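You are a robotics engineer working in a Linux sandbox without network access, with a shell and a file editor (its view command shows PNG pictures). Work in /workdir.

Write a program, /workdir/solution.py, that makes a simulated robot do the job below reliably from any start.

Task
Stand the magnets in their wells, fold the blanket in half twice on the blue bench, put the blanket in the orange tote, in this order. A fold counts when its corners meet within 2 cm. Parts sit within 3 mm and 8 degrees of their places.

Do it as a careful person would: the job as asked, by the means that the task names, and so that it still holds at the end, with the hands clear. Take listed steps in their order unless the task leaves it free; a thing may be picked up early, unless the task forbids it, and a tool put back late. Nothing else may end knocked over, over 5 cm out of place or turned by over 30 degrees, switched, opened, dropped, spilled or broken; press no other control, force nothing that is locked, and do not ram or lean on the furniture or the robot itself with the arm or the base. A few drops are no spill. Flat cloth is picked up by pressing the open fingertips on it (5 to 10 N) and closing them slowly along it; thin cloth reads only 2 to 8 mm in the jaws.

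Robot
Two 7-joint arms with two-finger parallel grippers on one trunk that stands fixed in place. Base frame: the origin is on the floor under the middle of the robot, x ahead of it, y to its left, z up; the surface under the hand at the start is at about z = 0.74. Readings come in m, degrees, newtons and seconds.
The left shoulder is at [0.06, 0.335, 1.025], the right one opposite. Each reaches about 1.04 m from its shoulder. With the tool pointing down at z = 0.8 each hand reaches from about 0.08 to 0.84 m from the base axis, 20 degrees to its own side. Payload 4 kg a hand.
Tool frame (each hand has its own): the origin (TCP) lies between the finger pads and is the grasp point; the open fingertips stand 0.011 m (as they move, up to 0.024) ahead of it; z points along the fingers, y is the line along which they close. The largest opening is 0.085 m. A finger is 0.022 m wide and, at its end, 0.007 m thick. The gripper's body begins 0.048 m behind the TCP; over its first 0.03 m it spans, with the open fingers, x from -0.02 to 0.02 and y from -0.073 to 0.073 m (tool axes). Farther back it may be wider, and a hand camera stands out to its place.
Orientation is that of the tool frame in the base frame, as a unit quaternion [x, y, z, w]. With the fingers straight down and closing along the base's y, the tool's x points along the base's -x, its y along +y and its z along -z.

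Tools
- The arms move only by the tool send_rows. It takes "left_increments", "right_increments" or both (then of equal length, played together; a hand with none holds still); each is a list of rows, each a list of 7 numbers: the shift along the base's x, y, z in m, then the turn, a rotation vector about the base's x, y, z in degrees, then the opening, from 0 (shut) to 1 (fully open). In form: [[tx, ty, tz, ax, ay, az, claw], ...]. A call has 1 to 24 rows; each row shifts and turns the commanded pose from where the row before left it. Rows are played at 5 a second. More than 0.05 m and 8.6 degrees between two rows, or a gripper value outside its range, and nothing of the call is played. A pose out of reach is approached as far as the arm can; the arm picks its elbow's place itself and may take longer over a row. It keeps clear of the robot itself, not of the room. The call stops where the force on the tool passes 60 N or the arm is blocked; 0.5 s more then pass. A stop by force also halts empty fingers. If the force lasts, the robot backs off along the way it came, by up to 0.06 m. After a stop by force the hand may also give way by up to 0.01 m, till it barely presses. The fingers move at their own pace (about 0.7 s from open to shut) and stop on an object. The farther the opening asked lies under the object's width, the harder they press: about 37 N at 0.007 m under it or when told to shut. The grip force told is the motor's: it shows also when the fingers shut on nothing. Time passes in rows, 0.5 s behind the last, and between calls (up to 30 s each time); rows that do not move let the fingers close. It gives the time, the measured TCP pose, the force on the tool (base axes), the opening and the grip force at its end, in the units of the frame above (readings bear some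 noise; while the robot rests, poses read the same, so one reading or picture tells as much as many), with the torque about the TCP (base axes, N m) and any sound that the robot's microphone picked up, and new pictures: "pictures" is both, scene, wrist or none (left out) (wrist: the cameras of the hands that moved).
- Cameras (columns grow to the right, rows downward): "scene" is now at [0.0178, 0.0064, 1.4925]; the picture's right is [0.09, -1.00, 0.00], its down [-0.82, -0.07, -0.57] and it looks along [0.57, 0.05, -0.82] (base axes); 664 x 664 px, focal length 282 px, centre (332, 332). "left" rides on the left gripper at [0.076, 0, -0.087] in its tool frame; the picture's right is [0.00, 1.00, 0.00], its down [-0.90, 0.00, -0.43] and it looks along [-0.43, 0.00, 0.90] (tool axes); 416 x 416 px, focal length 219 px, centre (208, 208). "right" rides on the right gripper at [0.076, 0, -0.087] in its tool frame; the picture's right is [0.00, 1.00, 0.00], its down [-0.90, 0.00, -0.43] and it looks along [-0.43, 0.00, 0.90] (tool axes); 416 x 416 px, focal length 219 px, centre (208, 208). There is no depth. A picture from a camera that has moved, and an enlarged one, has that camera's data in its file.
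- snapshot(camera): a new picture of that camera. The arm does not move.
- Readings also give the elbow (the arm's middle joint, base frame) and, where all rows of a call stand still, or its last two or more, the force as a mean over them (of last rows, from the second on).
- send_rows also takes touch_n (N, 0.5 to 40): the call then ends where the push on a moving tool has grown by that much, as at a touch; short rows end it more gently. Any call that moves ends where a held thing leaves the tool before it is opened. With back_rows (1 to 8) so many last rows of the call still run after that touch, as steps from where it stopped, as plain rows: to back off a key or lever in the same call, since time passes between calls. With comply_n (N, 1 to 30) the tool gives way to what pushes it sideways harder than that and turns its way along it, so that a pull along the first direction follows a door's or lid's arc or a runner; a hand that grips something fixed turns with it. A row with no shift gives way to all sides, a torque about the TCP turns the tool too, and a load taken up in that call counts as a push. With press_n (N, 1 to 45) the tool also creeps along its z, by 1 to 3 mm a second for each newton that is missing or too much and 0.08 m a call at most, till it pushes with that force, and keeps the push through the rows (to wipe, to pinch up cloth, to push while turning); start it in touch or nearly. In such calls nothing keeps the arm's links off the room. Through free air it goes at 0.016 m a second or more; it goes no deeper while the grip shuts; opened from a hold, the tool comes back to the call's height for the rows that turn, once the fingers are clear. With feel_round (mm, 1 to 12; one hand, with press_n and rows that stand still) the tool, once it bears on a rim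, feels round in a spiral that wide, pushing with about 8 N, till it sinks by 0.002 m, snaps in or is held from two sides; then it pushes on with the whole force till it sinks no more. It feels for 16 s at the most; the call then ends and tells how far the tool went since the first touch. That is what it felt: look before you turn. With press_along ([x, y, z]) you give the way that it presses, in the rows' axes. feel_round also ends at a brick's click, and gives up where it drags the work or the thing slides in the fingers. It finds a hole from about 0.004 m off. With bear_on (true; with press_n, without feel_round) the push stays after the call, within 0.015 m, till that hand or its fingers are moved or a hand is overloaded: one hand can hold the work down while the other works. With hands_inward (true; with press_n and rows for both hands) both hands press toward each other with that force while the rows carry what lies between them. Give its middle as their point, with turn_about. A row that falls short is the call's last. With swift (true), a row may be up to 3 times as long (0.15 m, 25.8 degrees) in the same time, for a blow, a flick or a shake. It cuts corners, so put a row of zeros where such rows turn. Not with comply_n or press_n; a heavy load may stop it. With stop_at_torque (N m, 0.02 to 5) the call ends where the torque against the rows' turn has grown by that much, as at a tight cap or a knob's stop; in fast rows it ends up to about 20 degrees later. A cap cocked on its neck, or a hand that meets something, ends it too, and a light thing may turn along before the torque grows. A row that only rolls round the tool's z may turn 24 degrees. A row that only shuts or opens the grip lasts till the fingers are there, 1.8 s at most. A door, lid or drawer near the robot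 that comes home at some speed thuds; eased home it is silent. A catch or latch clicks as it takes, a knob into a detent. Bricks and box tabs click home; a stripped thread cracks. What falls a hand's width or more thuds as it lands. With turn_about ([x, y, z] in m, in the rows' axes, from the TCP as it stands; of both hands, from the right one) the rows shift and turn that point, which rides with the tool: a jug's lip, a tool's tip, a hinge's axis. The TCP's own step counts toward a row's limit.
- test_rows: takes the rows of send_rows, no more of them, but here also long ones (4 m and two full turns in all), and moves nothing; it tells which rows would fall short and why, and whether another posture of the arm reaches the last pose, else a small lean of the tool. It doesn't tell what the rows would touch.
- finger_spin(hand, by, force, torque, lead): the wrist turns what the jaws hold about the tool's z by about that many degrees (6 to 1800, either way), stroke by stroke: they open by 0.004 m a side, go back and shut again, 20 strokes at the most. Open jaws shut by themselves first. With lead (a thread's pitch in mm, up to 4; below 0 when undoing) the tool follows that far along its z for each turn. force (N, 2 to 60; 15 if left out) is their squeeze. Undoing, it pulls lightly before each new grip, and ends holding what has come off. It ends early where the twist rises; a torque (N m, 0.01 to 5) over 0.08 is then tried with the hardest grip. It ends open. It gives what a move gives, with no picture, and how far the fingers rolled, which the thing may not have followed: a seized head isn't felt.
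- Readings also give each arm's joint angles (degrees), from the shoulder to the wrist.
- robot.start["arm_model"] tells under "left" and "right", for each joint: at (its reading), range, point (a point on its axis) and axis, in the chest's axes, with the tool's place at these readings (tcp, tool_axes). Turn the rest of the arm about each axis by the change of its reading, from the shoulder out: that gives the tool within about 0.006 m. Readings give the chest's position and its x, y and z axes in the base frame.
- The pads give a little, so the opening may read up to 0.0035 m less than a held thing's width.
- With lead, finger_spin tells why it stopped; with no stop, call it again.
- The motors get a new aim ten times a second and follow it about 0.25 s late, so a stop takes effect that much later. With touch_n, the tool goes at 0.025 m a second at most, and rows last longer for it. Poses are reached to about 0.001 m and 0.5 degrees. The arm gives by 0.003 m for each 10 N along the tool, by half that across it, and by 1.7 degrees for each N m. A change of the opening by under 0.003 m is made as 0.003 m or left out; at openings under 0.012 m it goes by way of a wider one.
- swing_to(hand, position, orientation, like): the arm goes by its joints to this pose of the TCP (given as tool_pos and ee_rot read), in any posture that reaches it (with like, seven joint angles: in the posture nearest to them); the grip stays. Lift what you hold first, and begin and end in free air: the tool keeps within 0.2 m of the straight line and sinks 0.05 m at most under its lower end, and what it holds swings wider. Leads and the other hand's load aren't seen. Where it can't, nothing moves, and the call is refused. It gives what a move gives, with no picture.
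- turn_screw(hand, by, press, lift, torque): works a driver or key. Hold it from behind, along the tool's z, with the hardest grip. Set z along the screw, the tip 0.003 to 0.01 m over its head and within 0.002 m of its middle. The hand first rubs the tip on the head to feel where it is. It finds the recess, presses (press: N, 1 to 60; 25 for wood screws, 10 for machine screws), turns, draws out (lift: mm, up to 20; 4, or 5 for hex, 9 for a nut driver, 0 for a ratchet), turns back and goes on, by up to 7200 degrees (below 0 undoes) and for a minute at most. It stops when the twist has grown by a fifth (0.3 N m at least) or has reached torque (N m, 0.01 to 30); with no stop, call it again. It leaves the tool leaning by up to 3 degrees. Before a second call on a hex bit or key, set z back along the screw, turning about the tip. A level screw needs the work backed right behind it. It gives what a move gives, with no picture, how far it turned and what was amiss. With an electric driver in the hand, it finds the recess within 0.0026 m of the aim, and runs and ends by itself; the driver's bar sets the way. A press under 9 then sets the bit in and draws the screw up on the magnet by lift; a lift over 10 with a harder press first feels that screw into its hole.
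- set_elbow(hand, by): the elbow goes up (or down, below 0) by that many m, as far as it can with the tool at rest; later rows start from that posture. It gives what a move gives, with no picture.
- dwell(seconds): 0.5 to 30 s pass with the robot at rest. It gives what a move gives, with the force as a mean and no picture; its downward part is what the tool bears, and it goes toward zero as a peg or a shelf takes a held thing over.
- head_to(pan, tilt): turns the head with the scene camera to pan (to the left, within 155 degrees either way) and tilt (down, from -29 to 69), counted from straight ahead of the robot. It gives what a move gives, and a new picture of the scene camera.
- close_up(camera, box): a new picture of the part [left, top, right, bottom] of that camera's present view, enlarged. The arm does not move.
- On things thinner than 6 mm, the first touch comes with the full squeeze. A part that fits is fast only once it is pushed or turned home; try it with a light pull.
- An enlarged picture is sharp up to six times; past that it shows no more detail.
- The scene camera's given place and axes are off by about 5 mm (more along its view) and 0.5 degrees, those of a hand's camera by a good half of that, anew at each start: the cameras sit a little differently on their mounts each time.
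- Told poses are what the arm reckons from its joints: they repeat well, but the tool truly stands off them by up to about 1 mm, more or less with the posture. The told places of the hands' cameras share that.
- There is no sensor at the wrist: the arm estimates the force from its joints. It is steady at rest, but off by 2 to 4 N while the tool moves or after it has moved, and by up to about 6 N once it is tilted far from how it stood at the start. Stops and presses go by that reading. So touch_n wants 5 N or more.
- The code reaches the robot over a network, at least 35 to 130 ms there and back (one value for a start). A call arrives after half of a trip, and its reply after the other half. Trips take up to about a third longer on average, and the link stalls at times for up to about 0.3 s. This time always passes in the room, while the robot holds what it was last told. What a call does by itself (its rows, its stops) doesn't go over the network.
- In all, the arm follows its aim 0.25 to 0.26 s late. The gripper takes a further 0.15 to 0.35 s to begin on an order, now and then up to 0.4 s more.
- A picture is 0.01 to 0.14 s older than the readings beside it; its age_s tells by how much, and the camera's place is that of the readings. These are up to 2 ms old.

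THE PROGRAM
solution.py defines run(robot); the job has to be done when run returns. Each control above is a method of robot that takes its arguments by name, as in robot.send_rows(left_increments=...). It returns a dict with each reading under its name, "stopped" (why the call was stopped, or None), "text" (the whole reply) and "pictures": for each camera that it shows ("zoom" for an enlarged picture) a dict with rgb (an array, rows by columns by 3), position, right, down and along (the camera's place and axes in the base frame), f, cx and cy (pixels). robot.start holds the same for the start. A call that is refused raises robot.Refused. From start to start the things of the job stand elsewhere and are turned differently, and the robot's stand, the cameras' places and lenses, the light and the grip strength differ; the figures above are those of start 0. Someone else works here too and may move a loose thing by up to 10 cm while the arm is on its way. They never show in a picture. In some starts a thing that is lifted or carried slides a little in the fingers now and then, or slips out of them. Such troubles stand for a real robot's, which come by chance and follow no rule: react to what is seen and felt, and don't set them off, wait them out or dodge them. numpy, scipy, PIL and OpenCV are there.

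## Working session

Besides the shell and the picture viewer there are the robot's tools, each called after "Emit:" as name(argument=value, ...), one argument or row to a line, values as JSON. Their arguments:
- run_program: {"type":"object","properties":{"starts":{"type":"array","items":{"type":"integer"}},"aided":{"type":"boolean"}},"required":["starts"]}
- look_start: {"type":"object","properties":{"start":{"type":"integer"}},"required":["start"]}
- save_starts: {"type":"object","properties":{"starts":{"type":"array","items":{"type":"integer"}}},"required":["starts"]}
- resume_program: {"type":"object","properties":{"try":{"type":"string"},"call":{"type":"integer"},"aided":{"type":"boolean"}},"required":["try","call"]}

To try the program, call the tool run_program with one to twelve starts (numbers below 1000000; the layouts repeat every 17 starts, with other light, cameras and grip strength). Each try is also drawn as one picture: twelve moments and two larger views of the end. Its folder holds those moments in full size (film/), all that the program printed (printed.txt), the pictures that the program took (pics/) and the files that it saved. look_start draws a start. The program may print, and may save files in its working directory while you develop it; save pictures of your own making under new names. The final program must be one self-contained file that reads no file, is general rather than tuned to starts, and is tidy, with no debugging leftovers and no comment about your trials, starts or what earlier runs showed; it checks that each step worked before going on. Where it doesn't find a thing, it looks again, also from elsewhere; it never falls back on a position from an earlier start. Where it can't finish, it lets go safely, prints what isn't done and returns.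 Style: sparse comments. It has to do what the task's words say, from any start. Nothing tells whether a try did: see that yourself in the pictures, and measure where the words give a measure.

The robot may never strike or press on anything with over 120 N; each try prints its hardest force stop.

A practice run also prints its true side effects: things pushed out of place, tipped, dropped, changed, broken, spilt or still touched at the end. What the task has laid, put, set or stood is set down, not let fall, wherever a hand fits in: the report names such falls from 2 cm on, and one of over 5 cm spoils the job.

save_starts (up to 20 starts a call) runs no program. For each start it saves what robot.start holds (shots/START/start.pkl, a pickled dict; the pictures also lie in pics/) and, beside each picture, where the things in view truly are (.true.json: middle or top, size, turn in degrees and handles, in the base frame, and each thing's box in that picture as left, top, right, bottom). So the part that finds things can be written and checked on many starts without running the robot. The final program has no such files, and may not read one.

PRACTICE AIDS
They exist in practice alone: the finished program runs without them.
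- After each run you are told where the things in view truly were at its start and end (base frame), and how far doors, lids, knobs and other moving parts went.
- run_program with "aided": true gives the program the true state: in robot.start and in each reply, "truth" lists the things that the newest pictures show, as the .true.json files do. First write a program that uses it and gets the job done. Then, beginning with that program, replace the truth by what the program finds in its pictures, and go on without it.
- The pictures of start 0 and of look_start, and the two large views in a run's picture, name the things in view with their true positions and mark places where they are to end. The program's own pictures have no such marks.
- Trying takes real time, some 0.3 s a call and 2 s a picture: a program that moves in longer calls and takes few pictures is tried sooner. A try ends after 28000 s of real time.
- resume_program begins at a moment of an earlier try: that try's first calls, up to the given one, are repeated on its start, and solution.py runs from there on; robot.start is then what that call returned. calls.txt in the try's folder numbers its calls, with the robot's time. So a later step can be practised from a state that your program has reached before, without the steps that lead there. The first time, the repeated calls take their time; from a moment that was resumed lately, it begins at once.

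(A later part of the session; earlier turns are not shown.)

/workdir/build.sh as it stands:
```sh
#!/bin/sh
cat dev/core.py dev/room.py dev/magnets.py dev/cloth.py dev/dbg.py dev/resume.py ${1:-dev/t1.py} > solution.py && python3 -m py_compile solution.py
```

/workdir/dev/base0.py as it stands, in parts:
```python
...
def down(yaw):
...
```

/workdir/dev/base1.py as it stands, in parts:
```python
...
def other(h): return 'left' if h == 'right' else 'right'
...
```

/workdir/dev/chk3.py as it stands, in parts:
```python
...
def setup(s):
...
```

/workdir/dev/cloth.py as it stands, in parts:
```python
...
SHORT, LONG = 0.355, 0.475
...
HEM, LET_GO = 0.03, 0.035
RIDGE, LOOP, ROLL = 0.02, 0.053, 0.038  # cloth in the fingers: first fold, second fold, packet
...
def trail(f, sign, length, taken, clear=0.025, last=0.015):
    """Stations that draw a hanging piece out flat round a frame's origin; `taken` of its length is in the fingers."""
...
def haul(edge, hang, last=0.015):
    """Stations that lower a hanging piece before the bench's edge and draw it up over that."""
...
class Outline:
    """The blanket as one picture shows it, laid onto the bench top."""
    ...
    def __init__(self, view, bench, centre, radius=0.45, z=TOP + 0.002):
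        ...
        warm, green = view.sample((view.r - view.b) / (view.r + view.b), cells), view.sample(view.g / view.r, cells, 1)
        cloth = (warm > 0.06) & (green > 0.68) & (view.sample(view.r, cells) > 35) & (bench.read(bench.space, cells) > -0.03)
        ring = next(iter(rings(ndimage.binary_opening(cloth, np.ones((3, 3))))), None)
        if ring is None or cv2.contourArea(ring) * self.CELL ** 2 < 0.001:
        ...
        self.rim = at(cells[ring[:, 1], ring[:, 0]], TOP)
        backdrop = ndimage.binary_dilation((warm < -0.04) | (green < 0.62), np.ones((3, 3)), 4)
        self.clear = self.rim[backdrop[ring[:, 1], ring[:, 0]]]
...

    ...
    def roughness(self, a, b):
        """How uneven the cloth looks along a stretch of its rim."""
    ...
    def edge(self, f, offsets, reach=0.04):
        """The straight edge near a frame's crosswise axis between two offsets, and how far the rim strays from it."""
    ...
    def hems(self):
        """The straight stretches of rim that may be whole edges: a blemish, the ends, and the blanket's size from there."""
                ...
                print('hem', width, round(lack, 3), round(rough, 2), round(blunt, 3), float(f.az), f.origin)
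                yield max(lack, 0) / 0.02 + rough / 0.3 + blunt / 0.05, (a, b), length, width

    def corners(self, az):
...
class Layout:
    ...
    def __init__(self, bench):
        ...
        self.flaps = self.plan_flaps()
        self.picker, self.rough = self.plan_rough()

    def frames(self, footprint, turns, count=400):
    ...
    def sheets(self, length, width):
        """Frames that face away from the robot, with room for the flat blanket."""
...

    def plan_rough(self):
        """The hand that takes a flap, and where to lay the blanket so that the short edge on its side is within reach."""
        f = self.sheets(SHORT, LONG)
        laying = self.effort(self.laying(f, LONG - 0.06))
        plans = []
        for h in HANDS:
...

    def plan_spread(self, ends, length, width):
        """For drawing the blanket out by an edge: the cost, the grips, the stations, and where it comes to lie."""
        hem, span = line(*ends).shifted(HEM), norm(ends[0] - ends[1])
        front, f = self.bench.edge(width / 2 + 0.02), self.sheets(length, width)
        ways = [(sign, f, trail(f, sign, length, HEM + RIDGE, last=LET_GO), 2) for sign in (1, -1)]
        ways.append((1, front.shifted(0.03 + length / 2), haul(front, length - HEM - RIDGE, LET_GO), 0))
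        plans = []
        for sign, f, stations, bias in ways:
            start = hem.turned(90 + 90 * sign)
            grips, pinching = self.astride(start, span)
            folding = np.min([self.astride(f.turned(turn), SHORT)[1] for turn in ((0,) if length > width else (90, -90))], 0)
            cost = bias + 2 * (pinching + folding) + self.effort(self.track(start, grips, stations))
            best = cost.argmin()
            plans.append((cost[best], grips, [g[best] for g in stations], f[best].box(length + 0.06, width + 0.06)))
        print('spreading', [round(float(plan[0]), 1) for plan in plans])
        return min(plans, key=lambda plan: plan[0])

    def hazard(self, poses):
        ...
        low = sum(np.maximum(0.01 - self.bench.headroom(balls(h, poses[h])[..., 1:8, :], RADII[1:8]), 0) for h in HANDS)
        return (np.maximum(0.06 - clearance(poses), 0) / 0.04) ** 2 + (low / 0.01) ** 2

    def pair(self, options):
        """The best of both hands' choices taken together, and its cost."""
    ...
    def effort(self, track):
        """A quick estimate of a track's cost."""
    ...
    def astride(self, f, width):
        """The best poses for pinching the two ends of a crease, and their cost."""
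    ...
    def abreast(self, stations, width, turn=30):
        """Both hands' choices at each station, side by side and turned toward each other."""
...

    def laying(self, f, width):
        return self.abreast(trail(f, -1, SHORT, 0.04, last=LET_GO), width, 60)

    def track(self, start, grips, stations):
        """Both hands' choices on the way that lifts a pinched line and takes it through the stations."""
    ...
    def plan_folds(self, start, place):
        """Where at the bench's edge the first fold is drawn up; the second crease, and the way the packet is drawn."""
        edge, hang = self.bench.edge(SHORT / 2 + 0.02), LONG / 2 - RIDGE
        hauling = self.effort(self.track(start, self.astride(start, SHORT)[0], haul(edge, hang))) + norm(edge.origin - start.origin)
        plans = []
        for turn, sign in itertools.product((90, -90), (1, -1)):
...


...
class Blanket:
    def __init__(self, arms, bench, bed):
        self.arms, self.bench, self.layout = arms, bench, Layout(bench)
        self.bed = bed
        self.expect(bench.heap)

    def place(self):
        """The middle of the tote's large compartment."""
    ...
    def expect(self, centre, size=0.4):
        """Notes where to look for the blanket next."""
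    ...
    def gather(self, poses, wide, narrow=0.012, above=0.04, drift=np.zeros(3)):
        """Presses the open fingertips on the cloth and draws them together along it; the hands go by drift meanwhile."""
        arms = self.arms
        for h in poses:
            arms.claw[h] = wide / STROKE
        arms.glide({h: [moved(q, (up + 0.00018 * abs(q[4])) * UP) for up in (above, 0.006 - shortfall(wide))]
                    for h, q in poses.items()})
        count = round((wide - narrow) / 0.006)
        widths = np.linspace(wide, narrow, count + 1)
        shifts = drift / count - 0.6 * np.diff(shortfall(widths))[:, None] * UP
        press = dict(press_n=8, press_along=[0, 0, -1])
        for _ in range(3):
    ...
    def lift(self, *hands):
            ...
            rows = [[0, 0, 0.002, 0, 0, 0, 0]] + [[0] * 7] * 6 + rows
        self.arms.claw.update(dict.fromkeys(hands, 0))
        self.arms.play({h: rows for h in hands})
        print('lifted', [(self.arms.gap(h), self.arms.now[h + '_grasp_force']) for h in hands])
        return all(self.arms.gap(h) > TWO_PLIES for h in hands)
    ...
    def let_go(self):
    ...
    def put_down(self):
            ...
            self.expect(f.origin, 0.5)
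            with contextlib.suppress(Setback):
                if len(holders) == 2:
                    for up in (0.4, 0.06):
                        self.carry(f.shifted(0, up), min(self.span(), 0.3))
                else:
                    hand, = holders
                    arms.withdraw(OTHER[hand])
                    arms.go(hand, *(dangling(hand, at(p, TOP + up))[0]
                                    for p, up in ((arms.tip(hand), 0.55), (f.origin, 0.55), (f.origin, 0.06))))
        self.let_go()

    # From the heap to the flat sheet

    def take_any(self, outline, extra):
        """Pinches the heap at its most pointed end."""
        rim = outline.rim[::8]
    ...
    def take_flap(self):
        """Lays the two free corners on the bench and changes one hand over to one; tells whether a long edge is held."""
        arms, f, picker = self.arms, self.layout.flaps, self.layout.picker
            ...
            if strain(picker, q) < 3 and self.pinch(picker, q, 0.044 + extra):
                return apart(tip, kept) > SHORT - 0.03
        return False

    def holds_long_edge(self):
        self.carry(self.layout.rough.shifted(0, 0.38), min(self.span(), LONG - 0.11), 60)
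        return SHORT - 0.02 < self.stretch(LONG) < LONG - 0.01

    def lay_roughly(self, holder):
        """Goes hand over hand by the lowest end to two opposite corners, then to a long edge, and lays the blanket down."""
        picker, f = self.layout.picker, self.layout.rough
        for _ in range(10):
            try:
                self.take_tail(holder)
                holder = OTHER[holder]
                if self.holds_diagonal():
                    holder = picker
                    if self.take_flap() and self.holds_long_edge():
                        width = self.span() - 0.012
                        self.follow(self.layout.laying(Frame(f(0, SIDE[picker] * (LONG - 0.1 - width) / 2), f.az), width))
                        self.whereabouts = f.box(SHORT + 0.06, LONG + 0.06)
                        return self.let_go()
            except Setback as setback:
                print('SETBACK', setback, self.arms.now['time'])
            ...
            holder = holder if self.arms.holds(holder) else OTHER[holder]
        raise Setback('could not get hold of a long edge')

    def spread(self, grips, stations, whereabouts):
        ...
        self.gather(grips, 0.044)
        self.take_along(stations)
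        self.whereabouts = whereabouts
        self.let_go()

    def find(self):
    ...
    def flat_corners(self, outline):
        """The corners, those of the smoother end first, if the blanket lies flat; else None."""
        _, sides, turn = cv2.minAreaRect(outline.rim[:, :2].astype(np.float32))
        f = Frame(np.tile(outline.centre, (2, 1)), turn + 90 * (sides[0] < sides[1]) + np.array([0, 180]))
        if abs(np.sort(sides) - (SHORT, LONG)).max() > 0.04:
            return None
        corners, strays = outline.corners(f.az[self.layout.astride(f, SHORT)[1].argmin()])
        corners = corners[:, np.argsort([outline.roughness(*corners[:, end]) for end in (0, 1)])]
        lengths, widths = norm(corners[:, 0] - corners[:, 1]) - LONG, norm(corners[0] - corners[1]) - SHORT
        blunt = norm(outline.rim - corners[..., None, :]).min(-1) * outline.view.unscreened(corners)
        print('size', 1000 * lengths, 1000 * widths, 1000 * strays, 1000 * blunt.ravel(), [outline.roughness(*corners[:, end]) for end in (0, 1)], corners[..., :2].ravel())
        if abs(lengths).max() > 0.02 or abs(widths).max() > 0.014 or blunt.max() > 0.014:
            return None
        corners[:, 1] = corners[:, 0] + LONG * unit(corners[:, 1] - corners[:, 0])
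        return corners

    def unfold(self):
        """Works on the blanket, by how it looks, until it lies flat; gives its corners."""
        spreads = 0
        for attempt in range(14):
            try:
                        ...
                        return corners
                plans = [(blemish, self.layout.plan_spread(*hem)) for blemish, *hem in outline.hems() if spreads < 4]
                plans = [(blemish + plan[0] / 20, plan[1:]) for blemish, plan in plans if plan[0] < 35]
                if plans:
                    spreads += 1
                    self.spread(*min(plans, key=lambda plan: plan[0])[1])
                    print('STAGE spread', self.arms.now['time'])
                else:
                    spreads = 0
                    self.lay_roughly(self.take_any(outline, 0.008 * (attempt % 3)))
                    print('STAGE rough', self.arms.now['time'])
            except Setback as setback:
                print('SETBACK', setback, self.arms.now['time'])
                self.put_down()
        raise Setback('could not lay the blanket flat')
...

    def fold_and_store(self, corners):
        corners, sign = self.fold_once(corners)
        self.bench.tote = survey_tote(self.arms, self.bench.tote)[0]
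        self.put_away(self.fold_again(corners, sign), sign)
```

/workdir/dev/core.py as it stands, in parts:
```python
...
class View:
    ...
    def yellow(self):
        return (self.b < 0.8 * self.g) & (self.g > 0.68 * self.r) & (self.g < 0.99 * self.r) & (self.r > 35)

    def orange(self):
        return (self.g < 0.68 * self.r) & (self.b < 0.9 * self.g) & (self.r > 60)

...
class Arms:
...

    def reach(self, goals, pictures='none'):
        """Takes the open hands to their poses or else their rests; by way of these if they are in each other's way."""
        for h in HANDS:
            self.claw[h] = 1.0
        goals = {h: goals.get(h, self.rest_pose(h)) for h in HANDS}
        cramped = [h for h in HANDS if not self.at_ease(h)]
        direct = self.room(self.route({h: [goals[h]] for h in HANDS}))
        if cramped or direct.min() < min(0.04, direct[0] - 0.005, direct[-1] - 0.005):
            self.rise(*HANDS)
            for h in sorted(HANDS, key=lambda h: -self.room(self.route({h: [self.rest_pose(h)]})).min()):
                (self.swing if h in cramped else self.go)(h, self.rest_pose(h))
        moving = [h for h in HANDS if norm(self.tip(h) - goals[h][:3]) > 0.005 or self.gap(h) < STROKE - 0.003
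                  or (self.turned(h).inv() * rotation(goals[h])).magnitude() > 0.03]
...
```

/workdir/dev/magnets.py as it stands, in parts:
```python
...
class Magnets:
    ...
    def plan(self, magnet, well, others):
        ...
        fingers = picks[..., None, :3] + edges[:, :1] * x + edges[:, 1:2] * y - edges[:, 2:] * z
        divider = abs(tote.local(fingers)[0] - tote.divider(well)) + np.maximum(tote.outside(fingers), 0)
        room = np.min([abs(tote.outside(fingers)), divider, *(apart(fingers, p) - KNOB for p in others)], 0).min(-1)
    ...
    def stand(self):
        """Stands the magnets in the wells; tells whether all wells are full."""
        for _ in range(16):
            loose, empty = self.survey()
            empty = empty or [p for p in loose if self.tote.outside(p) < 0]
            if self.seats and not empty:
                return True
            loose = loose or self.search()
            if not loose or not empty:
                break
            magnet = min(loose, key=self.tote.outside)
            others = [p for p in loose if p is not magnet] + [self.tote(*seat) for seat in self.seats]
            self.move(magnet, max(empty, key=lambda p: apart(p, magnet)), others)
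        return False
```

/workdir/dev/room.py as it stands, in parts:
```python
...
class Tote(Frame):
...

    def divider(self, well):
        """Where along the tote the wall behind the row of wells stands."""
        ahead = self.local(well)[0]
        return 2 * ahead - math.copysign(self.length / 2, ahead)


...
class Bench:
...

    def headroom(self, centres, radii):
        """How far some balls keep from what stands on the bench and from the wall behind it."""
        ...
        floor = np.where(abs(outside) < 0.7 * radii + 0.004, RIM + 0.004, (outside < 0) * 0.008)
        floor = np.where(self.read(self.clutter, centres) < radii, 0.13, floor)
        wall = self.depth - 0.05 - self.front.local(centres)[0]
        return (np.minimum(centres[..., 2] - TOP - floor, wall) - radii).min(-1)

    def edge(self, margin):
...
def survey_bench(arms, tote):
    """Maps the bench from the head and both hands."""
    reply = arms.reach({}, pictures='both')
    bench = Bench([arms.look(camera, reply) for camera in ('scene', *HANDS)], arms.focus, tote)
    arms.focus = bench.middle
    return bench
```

```bash
cd /workdir && cp dev/cloth.py dev/cloth_v11.py && cp dev/core.py dev/core_v5.py && python3 - <<'E'
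import re
def sub(path, pairs):
    s=open(path).read()
    for a,b in pairs:
        assert s.count(a)==1,(path,a,s.count(a))
        s=s.replace(a,b)
    open(path,'w').write(s)

sub('dev/core.py',[
("(self.b < 0.8 * self.g) & (self.g > 0.68 * self.r)","(self.b < 0.8 * self.g) & (self.g > 0.73 * self.r)"),
("(self.g < 0.68 * self.r) & (self.b < 0.9 * self.g)","(self.g < 0.7 * self.r) & (self.b < 0.9 * self.g)"),
('''    def reach(self, goals, pictures='none'):
        """Takes the open hands to their poses or else their rests; by way of these if they are in each other's way."""
        for h in HANDS:
            self.claw[h] = 1.0
        goals = {h: goals.get(h, self.rest_pose(h)) for h in HANDS}
        cramped = [h for h in HANDS if not self.at_ease(h)]
        direct = self.room(self.route({h: [goals[h]] for h in HANDS}))
        if cramped or direct.min() < min(0.04, direct[0] - 0.005, direct[-1] - 0.005):
            self.rise(*HANDS)
            for h in sorted(HANDS, key=lambda h: -self.room(self.route({h: [self.rest_pose(h)]})).min()):
                (self.swing if h in cramped else self.go)(h, self.rest_pose(h))
''','''    def tight(self, goals):
        """Whether the arms would come close on their direct ways."""
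        room = self.room(self.route({h: [goals[h]] for h in HANDS}))
        return room.min() < min(0.04, room[0] - 0.005, room[-1] - 0.005)

    def first(self, goals):
        """The hand that should lead if the two go to their goals one after the other."""
        return max(HANDS, key=lambda h: self.room(self.route(
            {h: [goals[h]] * 2, OTHER[h]: [self.pose(OTHER[h]), goals[OTHER[h]]]})).clip(max=0.05).min())

    def reach(self, goals, pictures='none'):
        """Takes the open hands to their poses or else their rests; by way of these if they are in each other's way."""
        for h in HANDS:
            self.claw[h] = 1.0
        rests = {h: self.rest_pose(h) for h in HANDS}
        goals = rests | goals
        cramped = [h for h in HANDS if not self.at_ease(h)]
        if cramped or self.tight(goals):
            self.rise(*HANDS)
            leader = self.first(rests)
            for h in (leader, OTHER[leader]):
                (self.swing if h in cramped else self.go)(h, rests[h])
        if self.tight(goals):
            leader = self.first(goals)
            self.go(leader, goals[leader])
'''),
])

sub('dev/room.py',[
('''        floor = np.where(self.read(self.clutter, centres) < radii, 0.13, floor)
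        wall = self.depth - 0.05 - self.front.local(centres)[0]
''','''        wall = self.depth - 0.05 - self.front.local(centres)[0]
        floor = np.where(self.read(self.clutter, centres) < radii + 0.01, np.where(wall < 0.22, 0.3, 0.13), floor)
'''),
('''    def headroom(self''','''    def crowding(self, points):
        """A cost for cloth that is drawn along close by the tote or other things."""
        return (np.maximum(0.07 - np.minimum(self.read(self.clutter, points), self.tote.outside(points)), 0).max(0) / 0.025) ** 2

    def headroom(self'''),
])

sub('dev/cloth.py',[
('''        cloth = (warm > 0.06) & (green > 0.68) & (view.sample(view.r, cells) > 35) & (bench.read(bench.space, cells) > -0.03)
''','''        sure = ndimage.binary_opening(view.sample(view.yellow(), cells) > 0.5, iterations=2)
        cloth = (warm > 0.06) & (green > 0.73) & ndimage.binary_dilation(sure, iterations=5) & (bench.read(bench.space, cells) > -0.03)
'''),
("(warm < -0.04) | (green < 0.62)","(warm < -0.04) | (green < 0.67)"),
('''                yield max(lack, 0) / 0.02 + rough / 0.3 + blunt / 0.05, (a, b), length, width
''','''                if blunt < 0.13:
                    yield max(lack, 0) / 0.02 + rough / 0.3 + blunt / 0.05 + 3.5 * (width > length), (a, b), length, width
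'''),
('''        self.picker, self.rough = self.plan_rough()
''','''        self.picker, self.rough = self.plan_long_lay()
'''),
("    def plan_rough(self):","    def plan_long_lay(self):"),
('''        laying = self.effort(self.laying(f, LONG - 0.06))
''','''        laying = self.effort(self.abreast(trail(f, -1, SHORT, 0.04, last=LET_GO), LONG - 0.06, 60))
'''),
('''    def plan_spread(self, ends, length, width):
        """For drawing the blanket out by an edge: the cost, the grips, the stations, and where it comes to lie."""
        hem, span = line(*ends).shifted(HEM), norm(ends[0] - ends[1])
        front, f = self.bench.edge(width / 2 + 0.02), self.sheets(length, width)
        ways = [(sign, f, trail(f, sign, length, HEM + RIDGE, last=LET_GO), 2) for sign in (1, -1)]
        ways.append((1, front.shifted(0.03 + length / 2), haul(front, length - HEM - RIDGE, LET_GO), 0))
        plans = []
        for sign, f, stations, bias in ways:
            start = hem.turned(90 + 90 * sign)
            grips, pinching = self.astride(start, span)
            folding = np.min([self.astride(f.turned(turn), SHORT)[1] for turn in ((0,) if length > width else (90, -90))], 0)
            cost = bias + 2 * (pinching + folding) + self.effort(self.track(start, grips, stations))
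            best = cost.argmin()
            plans.append((cost[best], grips, [g[best] for g in stations], f[best].box(length + 0.06, width + 0.06)))
        print('spreading', [round(float(plan[0]), 1) for plan in plans])
        return min(plans, key=lambda plan: plan[0])
''','''    def lays(self, length, width, taken):
        """The ways to draw the blanket out by an edge: forth or back, the stations, where it comes to lie, and a cost."""
        front, f = self.bench.edge(width / 2 + 0.02), self.sheets(length, width)
        ways = [(sign, trail(f, sign, length, taken, last=LET_GO), f, 2) for sign in (1, -1)]
        ways.append((1, haul(front, length - taken, LET_GO), front.shifted(0.03 + length / 2), 0))
        for sign, stations, f, bias in ways:
            folding = np.min([self.astride(f.turned(turn), SHORT)[1] for turn in ((0,) if length > width else (90, -90))], 0)
            yield sign, stations, f, bias + 2 * folding + self.bench.crowding(f.box(length, width))

    def plan_short_lay(self, span):
        """The stations and the place for the blanket when it hangs from a short edge."""
        plans = []
        for _, stations, f, cost in self.lays(LONG, SHORT, 0.04):
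            cost = cost + self.effort(self.abreast(stations, span, 60))
            best = cost.argmin()
            plans.append((cost[best], [g[best] for g in stations], f[best]))
        print('short', [round(float(plan[0]), 1) for plan in plans])
        return min(plans, key=lambda plan: plan[0])[1:]

    def plan_spread(self, ends, length, width):
        """For drawing the blanket out by a hem: the cost, the grips, the stations, and where it comes to lie."""
        hem, span = line(*ends).shifted(HEM), norm(ends[0] - ends[1])
        plans = []
        for sign, stations, f, cost in self.lays(length, width, HEM + RIDGE):
            start = hem.turned(90 + 90 * sign)
            grips, pinching = self.astride(start, span)
            cost = cost + 2 * pinching + self.effort(self.track(start, grips, stations))
            best = cost.argmin()
            plans.append((cost[best], grips, [g[best] for g in stations], f[best].box(length + 0.06, width + 0.06)))
        print('spreading', [round(float(plan[0]), 1) for plan in plans])
        return min(plans, key=lambda plan: plan[0])
'''),
('''        return (np.maximum(0.06 - clearance(poses), 0) / 0.04) ** 2 + (low / 0.01) ** 2
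''','''        gap = clearance(poses)
        return (np.maximum(0.06 - gap, 0) / 0.04) ** 2 + (np.maximum(0.015 - gap, 0) / 0.004) ** 2 + (low / 0.01) ** 2
'''),
('''    def laying(self, f, width):
        return self.abreast(trail(f, -1, SHORT, 0.04, last=LET_GO), width, 60)

''',''),
('''        hauling = self.effort(self.track(start, self.astride(start, SHORT)[0], haul(edge, hang))) + norm(edge.origin - start.origin)
''','''        hauling = (self.effort(self.track(start, self.astride(start, SHORT)[0], haul(edge, hang))) + norm(edge.origin - start.origin)
                   + self.bench.crowding(edge.shifted(0.15).box(LONG / 2, SHORT)))
'''),
('''        self.bed = bed
        self.expect(bench.heap)
''','''        self.bed = bed
        self.drawn = np.zeros(3)
        self.expect(bench.heap)
'''),
('''        arms = self.arms
        between = arms.tip('left') - arms.tip('right')
        more = max(most - norm(between), 0.004) / 2 * unit(between)
        arms.glide({h: [moved(arms.pose(h), SIDE[h] * more)] for h in HANDS}, step=0.01, ease=False, touch_n=7)
        print('stretch', self.span())
''','''        arms = self.arms
        along = unit(arms.tip('left') - arms.tip('right'))
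        for _ in range(3):
            more = max(most - self.span(), 0.004) / 2 * along
            reply = arms.glide({h: [moved(arms.pose(h), SIDE[h] * more)] for h in HANDS}, step=0.01, ease=False, touch_n=7)
            if not reply['stopped'] or np.subtract(reply['right_ft_force'], reply['left_ft_force']) @ along > 4:
                break
        print('stretch', self.span())
'''),
('''changes one hand over to one; tells whether a long edge is held."""''','''changes one hand over to one; tells whether that worked."""'''),
('''                return apart(tip, kept) > SHORT - 0.03
        return False

    def holds_long_edge(self):
        self.carry(self.layout.rough.shifted(0, 0.38), min(self.span(), LONG - 0.11), 60)
        return SHORT - 0.02 < self.stretch(LONG) < LONG - 0.01

    def lay_roughly(self, holder):
        """Goes hand over hand by the lowest end to two opposite corners, then to a long edge, and lays the blanket down."""
        picker, f = self.layout.picker, self.layout.rough
        for _ in range(10):
            try:
                self.take_tail(holder)
                holder = OTHER[holder]
                if self.holds_diagonal():
                    holder = picker
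                    if self.take_flap() and self.holds_long_edge():
                        width = self.span() - 0.012
                        self.follow(self.layout.laying(Frame(f(0, SIDE[picker] * (LONG - 0.1 - width) / 2), f.az), width))
                        self.whereabouts = f.box(SHORT + 0.06, LONG + 0.06)
                        return self.let_go()
''','''                return True
        return False

    def holds_edge(self):
        self.carry(self.layout.rough.shifted(0, 0.4), min(self.span(), SHORT - 0.11), 60)
        return SHORT - 0.115 < self.stretch(LONG) < LONG - 0.01

    def lay_down(self, stations, whereabouts):
        """Lets go of the edge that was drawn through some stations."""
        self.drawn = unit(at(stations[-1].origin - stations[0].origin, 0))
        self.whereabouts = whereabouts
        self.let_go()

    def lay_by_edge(self):
        span, f = self.span() - 0.012, self.layout.rough
        if span > SHORT - 0.03:
            middle = Frame(f(0, SIDE[self.layout.picker] * (LONG - 0.1 - span) / 2), f.az)
            stations, size = trail(middle, -1, SHORT, 0.04, last=LET_GO), (SHORT, LONG)
        else:
            (stations, f), size = self.layout.plan_short_lay(span), (LONG, SHORT)
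        self.follow(self.layout.abreast(stations, span, 60))
        self.lay_down(stations, f.box(*np.add(size, 0.06)))

    def lay_roughly(self, holder):
        """Goes hand over hand by the lowest end to two opposite corners, then to an edge, and lays the blanket down."""
        for _ in range(10):
            try:
                self.take_tail(holder)
                holder = OTHER[holder]
                if self.holds_diagonal():
                    holder = self.layout.picker
                    if self.take_flap() and self.holds_edge():
                        return self.lay_by_edge()
'''),
("'could not get hold of a long edge'","'could not get hold of an edge'"),
('''        self.take_along(stations)
        self.whereabouts = whereabouts
        self.let_go()
''','''        self.take_along(stations)
        self.lay_down(stations, whereabouts)
'''),
('''        """The corners, those of the smoother end first, if the blanket lies flat; else None."""''',
 '''        """The corners, those of the surer end first, if the blanket lies flat; else None.

        The end that trailed last is sure. The other may then be tucked in, for it drops open when it hangs.
        """'''),
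('''        if abs(np.sort(sides) - (SHORT, LONG)).max() > 0.04:
            return None
''','''        if abs(np.sort(sides) - (SHORT, LONG)).max() > 0.065:
            return None
'''),
('''        corners = corners[:, np.argsort([outline.roughness(*corners[:, end]) for end in (0, 1)])]
''','''        trailed = abs(f.ahead[0] @ self.drawn) > 0.8
        doubts = corners[0] @ self.drawn if trailed else [outline.roughness(*corners[:, end]) for end in (0, 1)]
        corners = corners[:, np.argsort(doubts)]
'''),
('''        if abs(lengths).max() > 0.02 or abs(widths).max() > 0.014 or blunt.max() > 0.014:
            return None
''','''        if (lengths.max() > 0.015 or lengths.min() < (-0.065 if trailed else -0.012) or (abs(widths) > (0.01, 0.025)).any()
                or blunt[:, 0].max() > 0.009 or strays[2:].max() > 0.005):
            return None
'''),
('''        spreads = 0
        for attempt in range(14):''','''        spreads = failures = 0
        for attempt in range(14):'''),
('''                plans = [(blemish, self.layout.plan_spread(*hem)) for blemish, *hem in outline.hems() if spreads < 4]
                plans = [(blemish + plan[0] / 20, plan[1:]) for blemish, plan in plans if plan[0] < 35]
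                if plans:
                    spreads += 1
                    self.spread(*min(plans, key=lambda plan: plan[0])[1])
                    print('STAGE spread', self.arms.now['time'])
                else:
                    spreads = 0
                    self.lay_roughly(self.take_any(outline, 0.008 * (attempt % 3)))
                    print('STAGE rough', self.arms.now['time'])
            except Setback as setback:
                print('SETBACK', setback, self.arms.now['time'])
''','''                plans = self.spreads(outline) if spreads < 4 else []
                if len(plans) > failures // 2:
                    spreads += 1
                    self.spread(*plans[failures // 2])
                    print('STAGE spread', self.arms.now['time'])
                else:
                    spreads = 0
                    self.lay_roughly(self.take_any(outline, 0.008 * (failures % 3)))
                    print('STAGE rough', self.arms.now['time'])
                failures = 0
            except Setback as setback:
                print('SETBACK', setback, self.arms.now['time'])
                failures += 1
'''),
("for attempt in range(14):","for _ in range(16):"),
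('''    def unfold(self):''','''    def spreads(self, outline):
        """Plans for drawing the blanket out again, best first; not by the edge that was held last, which may hide a tuck."""
        plans = [(blemish, self.layout.plan_spread(ends, *size)) for blemish, ends, *size in outline.hems()
                 if line(*ends).ahead @ self.drawn > -0.7]
        return [plan[1:] for _, plan in sorted(plans, key=lambda p: p[0] + p[1][0] / 15) if plan[0] < 40]

    def unfold(self):'''),
('''    def fold_and_store(self, corners):
        corners, sign = self.fold_once(corners)
        self.bench.tote = survey_tote(self.arms, self.bench.tote)[0]
        self.put_away(self.fold_again(corners, sign), sign)
''','''    def fold_and_store(self):
        """Folds the blanket and lays it in the tote, starting over when a step fails; tells whether it is done."""
        for _ in range(5):
            corners = self.unfold()
            print('STAGE flat', self.arms.now['time'])
            try:
                corners, sign = self.fold_once(corners)
                print('STAGE half', self.arms.now['time'])
                self.bench.tote = survey_tote(self.arms, self.bench.tote)[0]
                packet = self.fold_again(corners, sign)
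                print('STAGE quarter', self.arms.now['time'])
                self.put_away(packet, sign)
                print('STAGE done', self.arms.now['time'])
                return True
            except Setback as setback:
                print('SETBACK', setback, self.arms.now['time'])
                self.put_down()
        return False
'''),
])
E
cat dev/resume.py build.sh
```

```text
def resumed(robot, centre=(0.52, -0.265), az=0.0, claw=1.0):
    arms = Arms.__new__(Arms); arms.robot = robot; arms.now = robot.start; arms.claw = {h: claw for h in HANDS}; arms.gain = {}; arms.shift = {}
    tote = Tote.__new__(Tote); Frame.__init__(tote, np.array([*centre, TOP]), az); tote.length, tote.width = 0.345, 0.228
    bench = Bench.__new__(Bench); bench.tote = tote
    bench.cells = cells = grid(tote(0.1, 0.4), Bench.RADIUS, Bench.CELL)
    u, v = tote.local(cells)
    bench.space = np.minimum.reduce([u + 0.21, 0.42 - u, v + 0.21, 0.71 - v]); bench.clutter = np.maximum(0.71 - v, 0)
    bench.heap = tote(0.05, 0.42); bench.front = Frame(tote(-0.21, 0.3), az); bench.ahead = bench.front.ahead; bench.depth = 0.63
    spots = cells[::3, ::3].reshape(-1, 3)
    bench.spots = spots[(bench.room(spots) > 0.012) & (norm(spots - bench.heap) < 0.55)]
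    bench.middle = bench.spots[bench.room(bench.spots).argmax()]
    arms.focus = bench.middle
    return arms, bench

mm = lambda x: np.round(1000 * np.array(x)).astype(int).tolist()
def state(robot, arms, name, g):
    c = robot.corners(); d = c - c.mean(0)
    print(name, mm(np.c_[d @ g.ahead, d @ g.left, d[:, 2]]), 'worst', mm(max(norm(p - q) for p in c for q in c)), 'mid', mm(c.mean(0)), [arms.gap(h) for h in HANDS], robot.truth['blanket']['top_z'], robot.truth['blanket']['lies_open'])
#!/bin/sh
cat dev/core.py dev/room.py dev/magnets.py dev/cloth.py dev/dbg.py dev/resume.py ${1:-dev/t1.py} > solution.py && python3 -m py_compile solution.py
```

```bash
cd /workdir && cat > /tmp/sub.py <<'E'
def sub(path, pairs):
    s=open(path).read()
    for a,b in pairs:
        assert s.count(a)==1,(path,a,s.count(a))
        s=s.replace(a,b)
    open(path,'w').write(s)
E
cp /tmp/sub.py dev/sub.py && python3 - <<'E'
exec(open('dev/sub.py').read())
sub('dev/cloth.py',[
('''        self.arms.claw.update(dict.fromkeys(hands, 0))
''','''        self.arms.claw.update(dict.fromkeys(hands, 0))
        self.drawn = np.zeros(3)
'''),
('''starting over when a step fails; tells whether it is done."""''','''starting over when a step fails."""'''),
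('''                return True
            except Setback as setback:
                print('SETBACK', setback, self.arms.now['time'])
                self.put_down()
        return False
''','''                return
            except Setback as setback:
                print('SETBACK', setback, self.arms.now['time'])
                self.put_down()
        raise Setback('the folds did not come out right')
'''),
])
sub('dev/room.py',[
('''    """Maps the bench from the head and both hands."""
    reply = arms.reach({}, pictures='both')
    bench = Bench([arms.look(camera, reply) for camera in ('scene', *HANDS)], arms.focus, tote)
    arms.focus = bench.middle
    return bench
''','''    """Maps the bench from the head and both hands; the head turns for more views if need be."""
    reply = arms.reach({}, pictures='both')
    views = [arms.look(camera, reply) for camera in ('scene', *HANDS)]
    for turn in (35, -35, 0):
        with contextlib.suppress(Setback):
            bench = Bench(views, arms.focus, tote)
            arms.focus = bench.middle
            return bench
        views.append(arms.look('scene', arms.call('head_to', pan=float(heading(tote.origin)) + turn, tilt=50)))
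    raise Setback('the blanket was not found on the blue bench')
'''),
('''    def divider(self, well):
        """Where along the tote the wall behind the row of wells stands."""
        ahead = self.local(well)[0]
        return 2 * ahead - math.copysign(self.length / 2, ahead)
''','''    def divider(self, wells):
        """Where along the tote the wall behind the row of wells stands, given where that is."""
        return 2 * wells - math.copysign(self.length / 2, wells)
'''),
])
sub('dev/magnets.py',[
("tote.divider(well))","tote.divider(tote.local(well)[0]))"),
('''        """Stands the magnets in the wells; tells whether all wells are full."""
        for _ in range(16):
            loose, empty = self.survey()
            empty = empty or [p for p in loose if self.tote.outside(p) < 0]
            if self.seats and not empty:
                return True
''','''        """Stands magnets in the wells until all are full."""
        for _ in range(20):
            loose, empty = self.survey()
            empty = empty or [p for p in loose if self.tote.outside(p) < 0]
            if self.seats and not empty:
                return
'''),
('''            self.move(magnet, max(empty, key=lambda p: apart(p, magnet)), others)
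        return False
''','''            with contextlib.suppress(Setback):
                self.move(magnet, max(empty, key=lambda p: apart(p, magnet)), others)
        raise Setback('not every well has its magnet')

    def check(self):
        count = len(self.seats)
        self.survey()
        if len(self.seats) < count:
            raise Setback('a magnet has left its well')

    def bed(self):
        """Where along the tote the middle of its large compartment lies."""
        wells = np.mean(self.seats, 0)[0]
        return (self.tote.divider(wells) - math.copysign(self.tote.length / 2, wells)) / 2
'''),
])
E
cat > dev/main.py <<'E'


# ---------------------------------------------------------------- the job

def clear_off(arms):
    """Opens both hands and takes them away from the work."""
    for hand in HANDS:
        with contextlib.suppress(Setback):
            arms.rise(hand, z=TOP + 0.1)
    with contextlib.suppress(Setback):
        arms.reach({})


def run(robot):
    arms = Arms(robot)
    undone = 'the magnets, the folds and the blanket in the tote'
    try:
        for hand in HANDS:
            arms.swing(hand, arms.rest_pose(hand))
        for hand in HANDS:
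            arms.look(hand)
        magnets = Magnets(arms, sight_tote(arms))
        magnets.stand()
        print('STAGE magnets', arms.now['time'])
        undone = 'the folds and the blanket in the tote'
        Blanket(arms, survey_bench(arms, magnets.tote), magnets.bed()).fold_and_store()
        undone = 'the magnets'
        magnets.check()
    except Setback as setback:
        print(f'Not done: {undone}; {setback}.')
    clear_off(arms)
E
cat > dev/t30.py <<'E'

_run = run
def run(robot):
    robot = Spy(robot); robot.cap = KKK
    try:
        _run(robot)
    except Exception:
        print(_tb.format_exc())
        robot.cap = 1e9
        robot.snapshot(camera='scene')
E
sed -i 's#dev/cloth.py dev/dbg.py#dev/cloth.py dev/main.py dev/dbg.py#' build.sh; cat var.sh; python3 - <<'E'
exec(open('/workdir/dev/chk3.py').read().split("if __name__")[0])
for s in (2,3,4,15,1,7,9):
    arms,bench=setup(s); t=time.time(); b=Blanket(arms,bench,0.0275); t1=time.time()
    st,f=b.layout.plan_short_lay(0.28); print(s,'short lay at',np.round(bench.tote.local(f.origin),3),float(wrap(f.az-bench.tote.az)),'%.1f %.1f'%(t1-t,time.time()-t1))
    tr=[b.layout.pair(o) for o in b.layout.abreast(st,0.28,60)]; print('   costs',[round(float(c),1) for _,c in tr])
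    print('   carry',b.layout.pair(next(b.layout.abreast([b.layout.rough.shifted(0,0.4)],0.245,60))))
    for start in (f,):
        g=Frame(start.origin,start.az); stations,second,sign=b.layout.plan_folds(g,b.place()); print('   second',np.round(bench.tote.local(second.origin),3),sign)
for f,s in (('066_start2/pics/075_left',2),('066_start2/pics/072_left',2),('066_start2/pics/055_left',2),('066_start4/pics/061_right',4),('066_start4/pics/083_right',4),('066_start12/pics/071_left',12),('066_start14/pics/083_left',14),('066_start14/pics/099_left',14),('066_start9/pics/102_right',9)):
    arms,bench=setup(s); b=Blanket(arms,bench,0.0275); print('==',f)
    o=Outline(balanced(load('runs/'+f+'.png')),bench,bench.tote(0,0.4)); print(cv2.minAreaRect(o.rim[:,:2].astype(np.float32))[1])
    try: print(b.flat_corners(o) is not None)
    except Setback as e: print(e)
    for p in b.spreads(o): print('  ->',np.round(bench.tote.local(p[2].mean(0)),3), round(float(clearance(p[0])),3))
E
```

```text
#!/bin/sh
sed "s/KKK/$2/" $1 > /tmp/var.py && ./build.sh /tmp/var.py; date
rough [(476.4, 'left', 7.5), (1.4, 'right', 0.0)]
short [6.1, 8.3, 3.7]
2 short lay at [0.057 0.36 ] 0.0 1.0 0.7
   costs [0.5, 0.0, 0.0, 1.6]
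   carry ({'left': array([  0.615,   0.458,   1.14 , -45.   ,  35.   ,   0.   ]), 'right': array([ 0.615,  0.213,  1.14 , 60.   , 50.   ,  0.   ])}, 0.12332447472972972)
packing [(366.6, 90.0, 1), (67.1, 90.0, -1), (4.9, -90.0, 1), (11.7, -90.0, -1)]
   second [-0.061  0.35 ] 1
rough [(67.2, 'left', 7.5), (1.2, 'right', 0.0)]
short [4.9, 5.3, 3.6]
3 short lay at [0.057 0.46 ] 0.0 0.8 0.6
   costs [0.5, 0.0, 0.0, 1.6]
   carry ({'left': array([  0.615,   0.358,   1.14 , -45.   ,  25.   ,   0.   ]), 'right': array([ 0.615,  0.113,  1.14 , 60.   , 40.   ,  0.   ])}, 0.052037351107368505)
packing [(39.7, 90.0, 1), (9.7, 90.0, -1), (4.7, -90.0, 1), (6.4, -90.0, -1)]
   second [-0.061  0.38 ] 1
rough [(24.1, 'left', 45.0), (126.9, 'right', -37.5)]
short [8.3, 13.0, 1289.6]
4 short lay at [0.005 0.411] 90.0 0.9 0.8
   costs [2.2, 0.7, 0.8, 0.9]
   carry ({'left': array([  0.499,  -0.357,   1.14 , -60.   ,  60.   ,   0.   ]), 'right': array([  0.672,  -0.53 ,   1.14 , 120.   , -35.   ,   0.   ])}, 1.1109402995009656)
packing [(22.0, 45.0, 1), (12.7, 45.0, -1), (2080.8, -135.0, 1), (2413.5, -135.0, -1)]
   second [-0.061  0.36 ] -1
rough [(2.7, 'left', 7.5), (0.9, 'right', 0.0)]
short [4.5, 4.8, 2.7]
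15 short lay at [0.057 0.36 ] 0.0 0.8 0.6
   costs [0.8, 0.0, 0.0, 1.0]
   carry ({'left': array([  0.615,   0.258,   1.14 , -60.   ,  30.   ,   0.   ]), 'right': array([ 0.615,  0.013,  1.14 , 60.   , 35.   ,  0.   ])}, 0.01953124999999993)
packing [(7.8, 90.0, 1), (3.2, 90.0, -1), (7.0, -90.0, 1), (10.0, -90.0, -1)]
   second [-0.061  0.36 ] -1
rough [(2.8, 'left', 7.5), (0.2, 'right', 0.0)]
short [3.9, 3.5, 5.2]
1 short lay at [0.055 0.37 ] 0.0 0.7 0.6
   costs [0.5, 0.2, 0.0, 0.0]
   carry ({'left': array([  0.515,   0.258,   1.14 , -60.   ,  25.   ,   0.   ]), 'right': array([ 0.515,  0.013,  1.14 , 60.   , 25.   ,  0.   ])}, 6.310887241768096e-32)
packing [(5.8, 90.0, 1), (2.3, 90.0, -1), (4.8, -90.0, 1), (6.3, -90.0, -1)]
   second [-0.061  0.36 ] -1
rough [(0.2, 'left', 0.0), (0.3, 'right', 0.0)]
short [4.1, 3.4, 4.3]
7 short lay at [0.055 0.46 ] 0.0 0.6 0.6
   costs [0.5, 0.1, 0.0, 0.0]
   carry ({'left': array([  0.515,   0.073,   1.14 , -60.   ,  25.   ,   0.   ]), 'right': array([ 0.515, -0.172,  1.14 , 60.   , 25.   ,  0.   ])}, 6.310887241768096e-32)
packing [(25.3, 90.0, 1), (6.2, 90.0, -1), (75.5, -90.0, 1), (168.7, -90.0, -1)]
   second [-0.061  0.44 ] -1
rough [(0.1, 'left', 0.0), (0.7, 'right', -7.5)]
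short [5.1, 3.2, 7.0]
9 short lay at [0.055 0.46 ] 0.0 0.6 0.7
   costs [0.3, 0.1, 0.0, 0.0]
   carry ({'left': array([  0.48 ,   0.023,   1.14 , -60.   ,  25.   ,   0.   ]), 'right': array([ 0.48 , -0.222,  1.14 , 75.   , 25.   ,  0.   ])}, 0.010126104320768697)
packing [(61.5, 90.0, 1), (12.7, 90.0, -1), (121.8, -90.0, 1), (230.9, -90.0, -1)]
   second [-0.061  0.41 ] -1
rough [(476.4, 'left', 7.5), (1.4, 'right', 0.0)]
== 066_start2/pics/075_left
(0.47532081604003906, 0.35750383138656616)
size [  0.089 -15.505] [-4.781 -7.668] [8.325 1.585 1.171 4.975] [ 5.455  2.629  6.063 34.665] [0.14276858, 0.47330928] [0.429 0.389 0.903 0.419 0.454 0.039 0.912 0.072]
False
hem 0.475 0.006 0.19 0.031 -85.96658981159554 [0.667 0.401 0.74 ]
spreading [1127.5, 60.0, 1125.9]
hem 0.355 0.016 0.56 0.053 3.0394007135147945 [0.442 0.215 0.74 ]
spreading [88.7, 83.5, 85.4]
hem 0.475 0.062 0.71 0.151 -266.67018095423157 [0.657 0.057 0.74 ]
rough [(476.4, 'left', 7.5), (1.4, 'right', 0.0)]
== 066_start2/pics/072_left
(0.47573021054267883, 0.3568977415561676)
size [ -0.253 -14.07 ] [-3.419 -7.507] [7.297 1.51  1.108 3.529] [ 5.284  2.58   4.872 34.264] [0.14023954, 0.49761143] [0.429 0.388 0.903 0.419 0.454 0.038 0.914 0.072]
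False
hem 0.475 0.006 0.28 0.037 -85.96658981159554 [0.667 0.401 0.74 ]
spreading [1128.0, 59.5, 1126.3]
hem 0.355 0.013 0.58 0.053 3.012788650671908 [0.442 0.213 0.74 ]
spreading [88.8, 82.8, 85.4]
hem 0.475 0.059 0.76 0.143 -266.28203592439775 [0.658 0.056 0.74 ]
rough [(476.4, 'left', 7.5), (1.4, 'right', 0.0)]
== 066_start2/pics/055_left
(0.46799999475479126, 0.3449999988079071)
size [-282.482   29.56 ] [13.401 66.436] [ 0.778 10.971  2.569  5.383] [ 9.557  1.294 40.61  34.579] [0.15471345, 0.3806751] [0.775 0.113 0.755 0.305 0.407 0.105 0.461 0.607]
False
hem 0.355 0.038 0.47 0.058 89.72845885972612 [0.607 0.115 0.74 ]
spreading [8.9, 153.0, 6.8]
hem 0.475 0.064 0.05 0.052 -175.18425492419584 [0.748 0.319 0.74 ]
spreading [45.0, 959.1, 43.3]
hem 0.355 0.055 1.32 0.331 -8.049061132321256 [0.442 0.375 0.74 ]
  -> [0.057 0.36 ] 0.072
rough [(24.1, 'left', 45.0), (126.9, 'right', -37.5)]
== 066_start4/pics/061_right
(0.34970608353614807, 0.4762589633464813)
size [ -4.887 -27.331] [-10.103 -11.952] [0.905 1.176 2.439 1.217] [9.204 6.783 2.021 3.786] [0.094035335, 0.3580712] [ 0.531 -0.151  0.866 -0.482  0.303 -0.41   0.623 -0.723]
False
hem 0.355 0.016 0.38 0.02 -41.5914303038881 [ 0.416 -0.287  0.74 ]
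spreading [45.9, 13.4, 1210.1]
hem 0.475 0.021 0.73 0.036 46.33844420047609 [ 0.468 -0.57   0.74 ]
spreading [1843.3, 245.3, 1845.2]
hem 0.355 0.026 1.22 0.063 -223.89118379886995 [ 0.746 -0.609  0.74 ]
spreading [3808.7, 4645.1, 5016.3]
hem 0.475 0.007 0.02 0.046 -134.87007690704004 [ 0.694 -0.325  0.74 ]
spreading [12.8, 2428.9, 10.4]
  -> [0.005 0.411] 0.067
  -> [-0.002  0.4  ] 0.154
rough [(24.1, 'left', 45.0), (126.9, 'right', -37.5)]
== 066_start4/pics/083_right
(0.4497184157371521, 0.36166998744010925)
size [-49.379 -50.209] [-8.339 -7.313] [0.    2.619 0.833 1.925] [5.775 0.864 2.442 7.887] [0.07671771, 1.3788118] [ 0.641 -0.061  0.334 -0.356  0.886 -0.307  0.58  -0.601]
False
hem 0.475 0.053 0.91 0.043 -47.01460068993036 [ 0.486 -0.211  0.74 ]
spreading [28.0, 249.0, 24.7]
hem 0.355 0.058 1.36 0.326 44.99999593441109 [ 0.437 -0.46   0.74 ]
hem 0.475 0.042 0.65 0.075 -224.15747824161113 [ 0.733 -0.458  0.74 ]
spreading [1954.6, 2563.1, 1951.6]
hem 0.355 0.017 0.22 0.039 -134.10202222780003 [ 0.762 -0.185  0.74 ]
spreading [8.0, 896.5, 1195.1]
  -> [0.005 0.411] 0.061
  -> [-0.002  0.41 ] 0.034
rough [(2.8, 'left', 7.5), (0.2, 'right', 0.0)]
== 066_start12/pics/071_left
(0.47478342056274414, 0.3609900176525116)
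size [ -1.374 -23.841] [ -3.401 -14.214] [0.815 1.295 2.75  1.506] [10.239  6.792  4.282  4.616] [0.11352393, 0.31585506] [ 0.664 -0.133  0.692  0.34   0.315 -0.091  0.351  0.358]
False
hem 0.475 0.021 1.22 0.074 -3.977742167341347 [0.324 0.139 0.74 ]
spreading [56.0, 4.2, 60.6]
hem 0.355 0.003 0.48 0.046 83.87581370632552 [ 0.483 -0.106  0.74 ]
spreading [5.8, 11.3, 7.3]
hem 0.475 0.008 0.07 0.059 -182.94509493423175 [0.67  0.109 0.74 ]
spreading [3.2, 196.1, 2.1]
hem 0.355 0.012 1.14 0.036 -94.01417412645476 [0.511 0.354 0.74 ]
spreading [126.5, 19.1, 129.2]
  -> [0.1   0.415] 0.081
  -> [-0.003  0.41 ] 0.203
  -> [0.055 0.37 ] 0.018
  -> [-0.005  0.415] 0.213
rough [(6.2, 'left', 7.5), (1.1, 'right', 0.0)]
== 066_start14/pics/083_left
(0.34775829315185547, 0.42607635259628296)
size [-70.611 -63.288] [ -9.27  -25.566] [1.155 5.084 1.508 0.832] [ 4.968 36.101  3.546  4.427] [0.11914548, 0.43313536] [ 0.772 -0.034  0.751  0.369  0.426 -0.039  0.421  0.373]
False
hem 0.355 0.064 1.65 0.163 -93.24525405969663 [0.56  0.369 0.74 ]
hem 0.475 0.064 1.39 0.032 1.2544520697707213 [0.419 0.172 0.74 ]
spreading [47.1, 7.0, 46.3]
hem 0.355 0.011 0.52 0.016 90.0 [ 0.595 -0.034  0.74 ]
spreading [8.0, 48.6, 5.2]
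hem 0.355 -0.007 0.02 0.093 -176.43846076586573 [0.756 0.147 0.74 ]
spreading [8.5, 741.1, 6.0]
  -> [0.057 0.36 ] 0.194
  -> [0.057 0.41 ] 0.059
  -> [-0.005  0.415] 0.147
rough [(6.2, 'left', 7.5), (1.1, 'right', 0.0)]
== 066_start14/pics/099_left
(0.35165658593177795, 0.43110448122024536)
size [-76.643 -47.672] [  2.582 -23.121] [0.979 2.183 2.2   2.833] [ 6.519 15.544  7.901  0.347] [0.060328096, 0.21779926] [ 0.915 -0.057  0.896  0.34   0.557 -0.061  0.565  0.366]
False
hem 0.475 0.051 0.09 0.025 0.0 [0.564 0.154 0.74 ]
spreading [53.1, 7.8, 51.1]
hem 0.355 0.008 0.24 0.028 -269.0079649991736 [ 0.738 -0.055  0.74 ]
spreading [15.3, 72.1, 12.8]
hem 0.355 -0.022 0.84 0.059 -177.26284264932744 [0.902 0.136 0.74 ]
spreading [607.6, 2128.7, 605.2]
  -> [0.057 0.43 ] 0.042
  -> [-0.005  0.415] 0.161
rough [(0.1, 'left', 0.0), (0.7, 'right', -7.5)]
== 066_start9/pics/102_right
(0.3617832660675049, 0.4685766100883484)
size [-36.567 -19.249] [ 0.842 -1.828] [1.158 2.    0.936 0.919] [4.856 5.611 2.686 5.424] [0.11477721, 1.8823676] [ 0.76   0.169  0.321  0.173  0.759 -0.187  0.303 -0.18 ]
False
hem 0.355 0.006 2.47 0.058 -4.927110283548956 [0.305 0.008 0.74 ]
spreading [60.3, 9.2, 62.7]
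hem 0.475 0.032 1.32 0.146 89.02897705544262 [ 0.534 -0.183  0.74 ]
hem 0.355 0.004 0.35 0.037 -180.489699002403 [ 0.757 -0.012  0.74 ]
spreading [8.5, 563.9, 9.9]
hem 0.475 0.037 1.51 0.024 -92.3532956665388 [0.539 0.173 0.74 ]
spreading [2685.0, 2612.2, 2684.8]
  -> [0.115 0.445] 0.135
  -> [0.055 0.4  ] 0.058
```

```bash
cd /workdir && grep -h '^## rough' runs/066_start{4,2,9,0}/log.txt; python3 - <<'E'
exec(open('/workdir/dev/chk3.py').read().split("if __name__")[0])
arms,bench=setup(4); b=Blanket(arms,bench,0.0275); L=b.layout
print(bench.tote.az, bench.tote.origin)
f=L.sheets(SHORT,LONG)
laying=L.effort(L.abreast(trail(f,-1,SHORT,0.04,last=LET_GO),LONG-0.06,60))
for az in np.unique(f.az):
    m=f.az==az
    out=[]
    for h in HANDS:
        side=Frame(f(0,SIDE[h]*(LONG/2-HEM)),f.az); c=2*np.minimum(*(L.astride(side.turned(t),SHORT)[1] for t in (90,-90)))
        i=(laying+c)[m].argmin(); out.append((h,round(laying[m][i],1),round(c[m][i],1),np.round(bench.tote.local(f.origin[m][i]),2)))
    print(az,m.sum(),round(laying[m].min(),1),out)
E
```

```text
## rough [(18.5, 'left', 45.48467488646983), (114.4, 'right', -44.51532511353017)]
## rough [(476.9, 'left', 7.925284229848046), (1.5, 'right', 0.4252842298480459)]
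## rough [(0.1, 'left', -0.05780812944985314), (0.3, 'right', -7.557808129449853)]
## rough [(230.2, 'left', 7.833280795902851), (1.0, 'right', 0.3332807959028514)]
rough [(24.1, 'left', 45.0), (126.9, 'right', -37.5)]
-45.0 [ 0.322 -0.626  0.74 ]
-67.5 2 1992.3 [('left', 1992.3, 478.5, array([0.12, 0.38])), ('right', 1992.3, 0.4, array([0.12, 0.38]))]
-60.0 13 970.3 [('left', 994.8, 34.8, array([0.08, 0.38])), ('right', 970.3, 0.4, array([0.07, 0.41]))]
-52.5 28 409.2 [('left', 449.2, 8.4, array([0.04, 0.4 ])), ('right', 409.2, 0.3, array([0.03, 0.41]))]
-45.0 47 127.6 [('left', 127.6, 1.0, array([-0.01,  0.38])), ('right', 127.6, 0.7, array([-0.01,  0.38]))]
-37.5 16 125.2 [('left', 125.2, 1.8, array([0.03, 0.41])), ('right', 125.2, 1.7, array([0.03, 0.41]))]
22.5 4 29.3 [('left', 49.9, 12.7, array([0.1, 0.4])), ('right', 49.9, 3996.7, array([0.1, 0.4]))]
30.0 14 49.9 [('left', 64.6, 51.4, array([0.09, 0.37])), ('right', 64.6, 4387.8, array([0.09, 0.37]))]
37.5 37 40.8 [('left', 40.8, 59.0, array([0.08, 0.32])), ('right', 147.9, 4122.8, array([0.08, 0.44]))]
45.0 61 16.3 [('left', 16.3, 7.9, array([0.06, 0.32])), ('right', 16.3, 3779.0, array([0.06, 0.32]))]
52.5 28 39.9 [('left', 40.9, 4.2, array([0.08, 0.36])), ('right', 40.9, 3696.7, array([0.08, 0.36]))]
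```

```bash
cd /workdir && sed -i 's/(abs(widths) > (0.01, 0.025))/(abs(widths) > (0.012, 0.025))/' dev/cloth.py && ./var.sh dev/t30.py 560
```

```text
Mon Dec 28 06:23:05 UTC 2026
```

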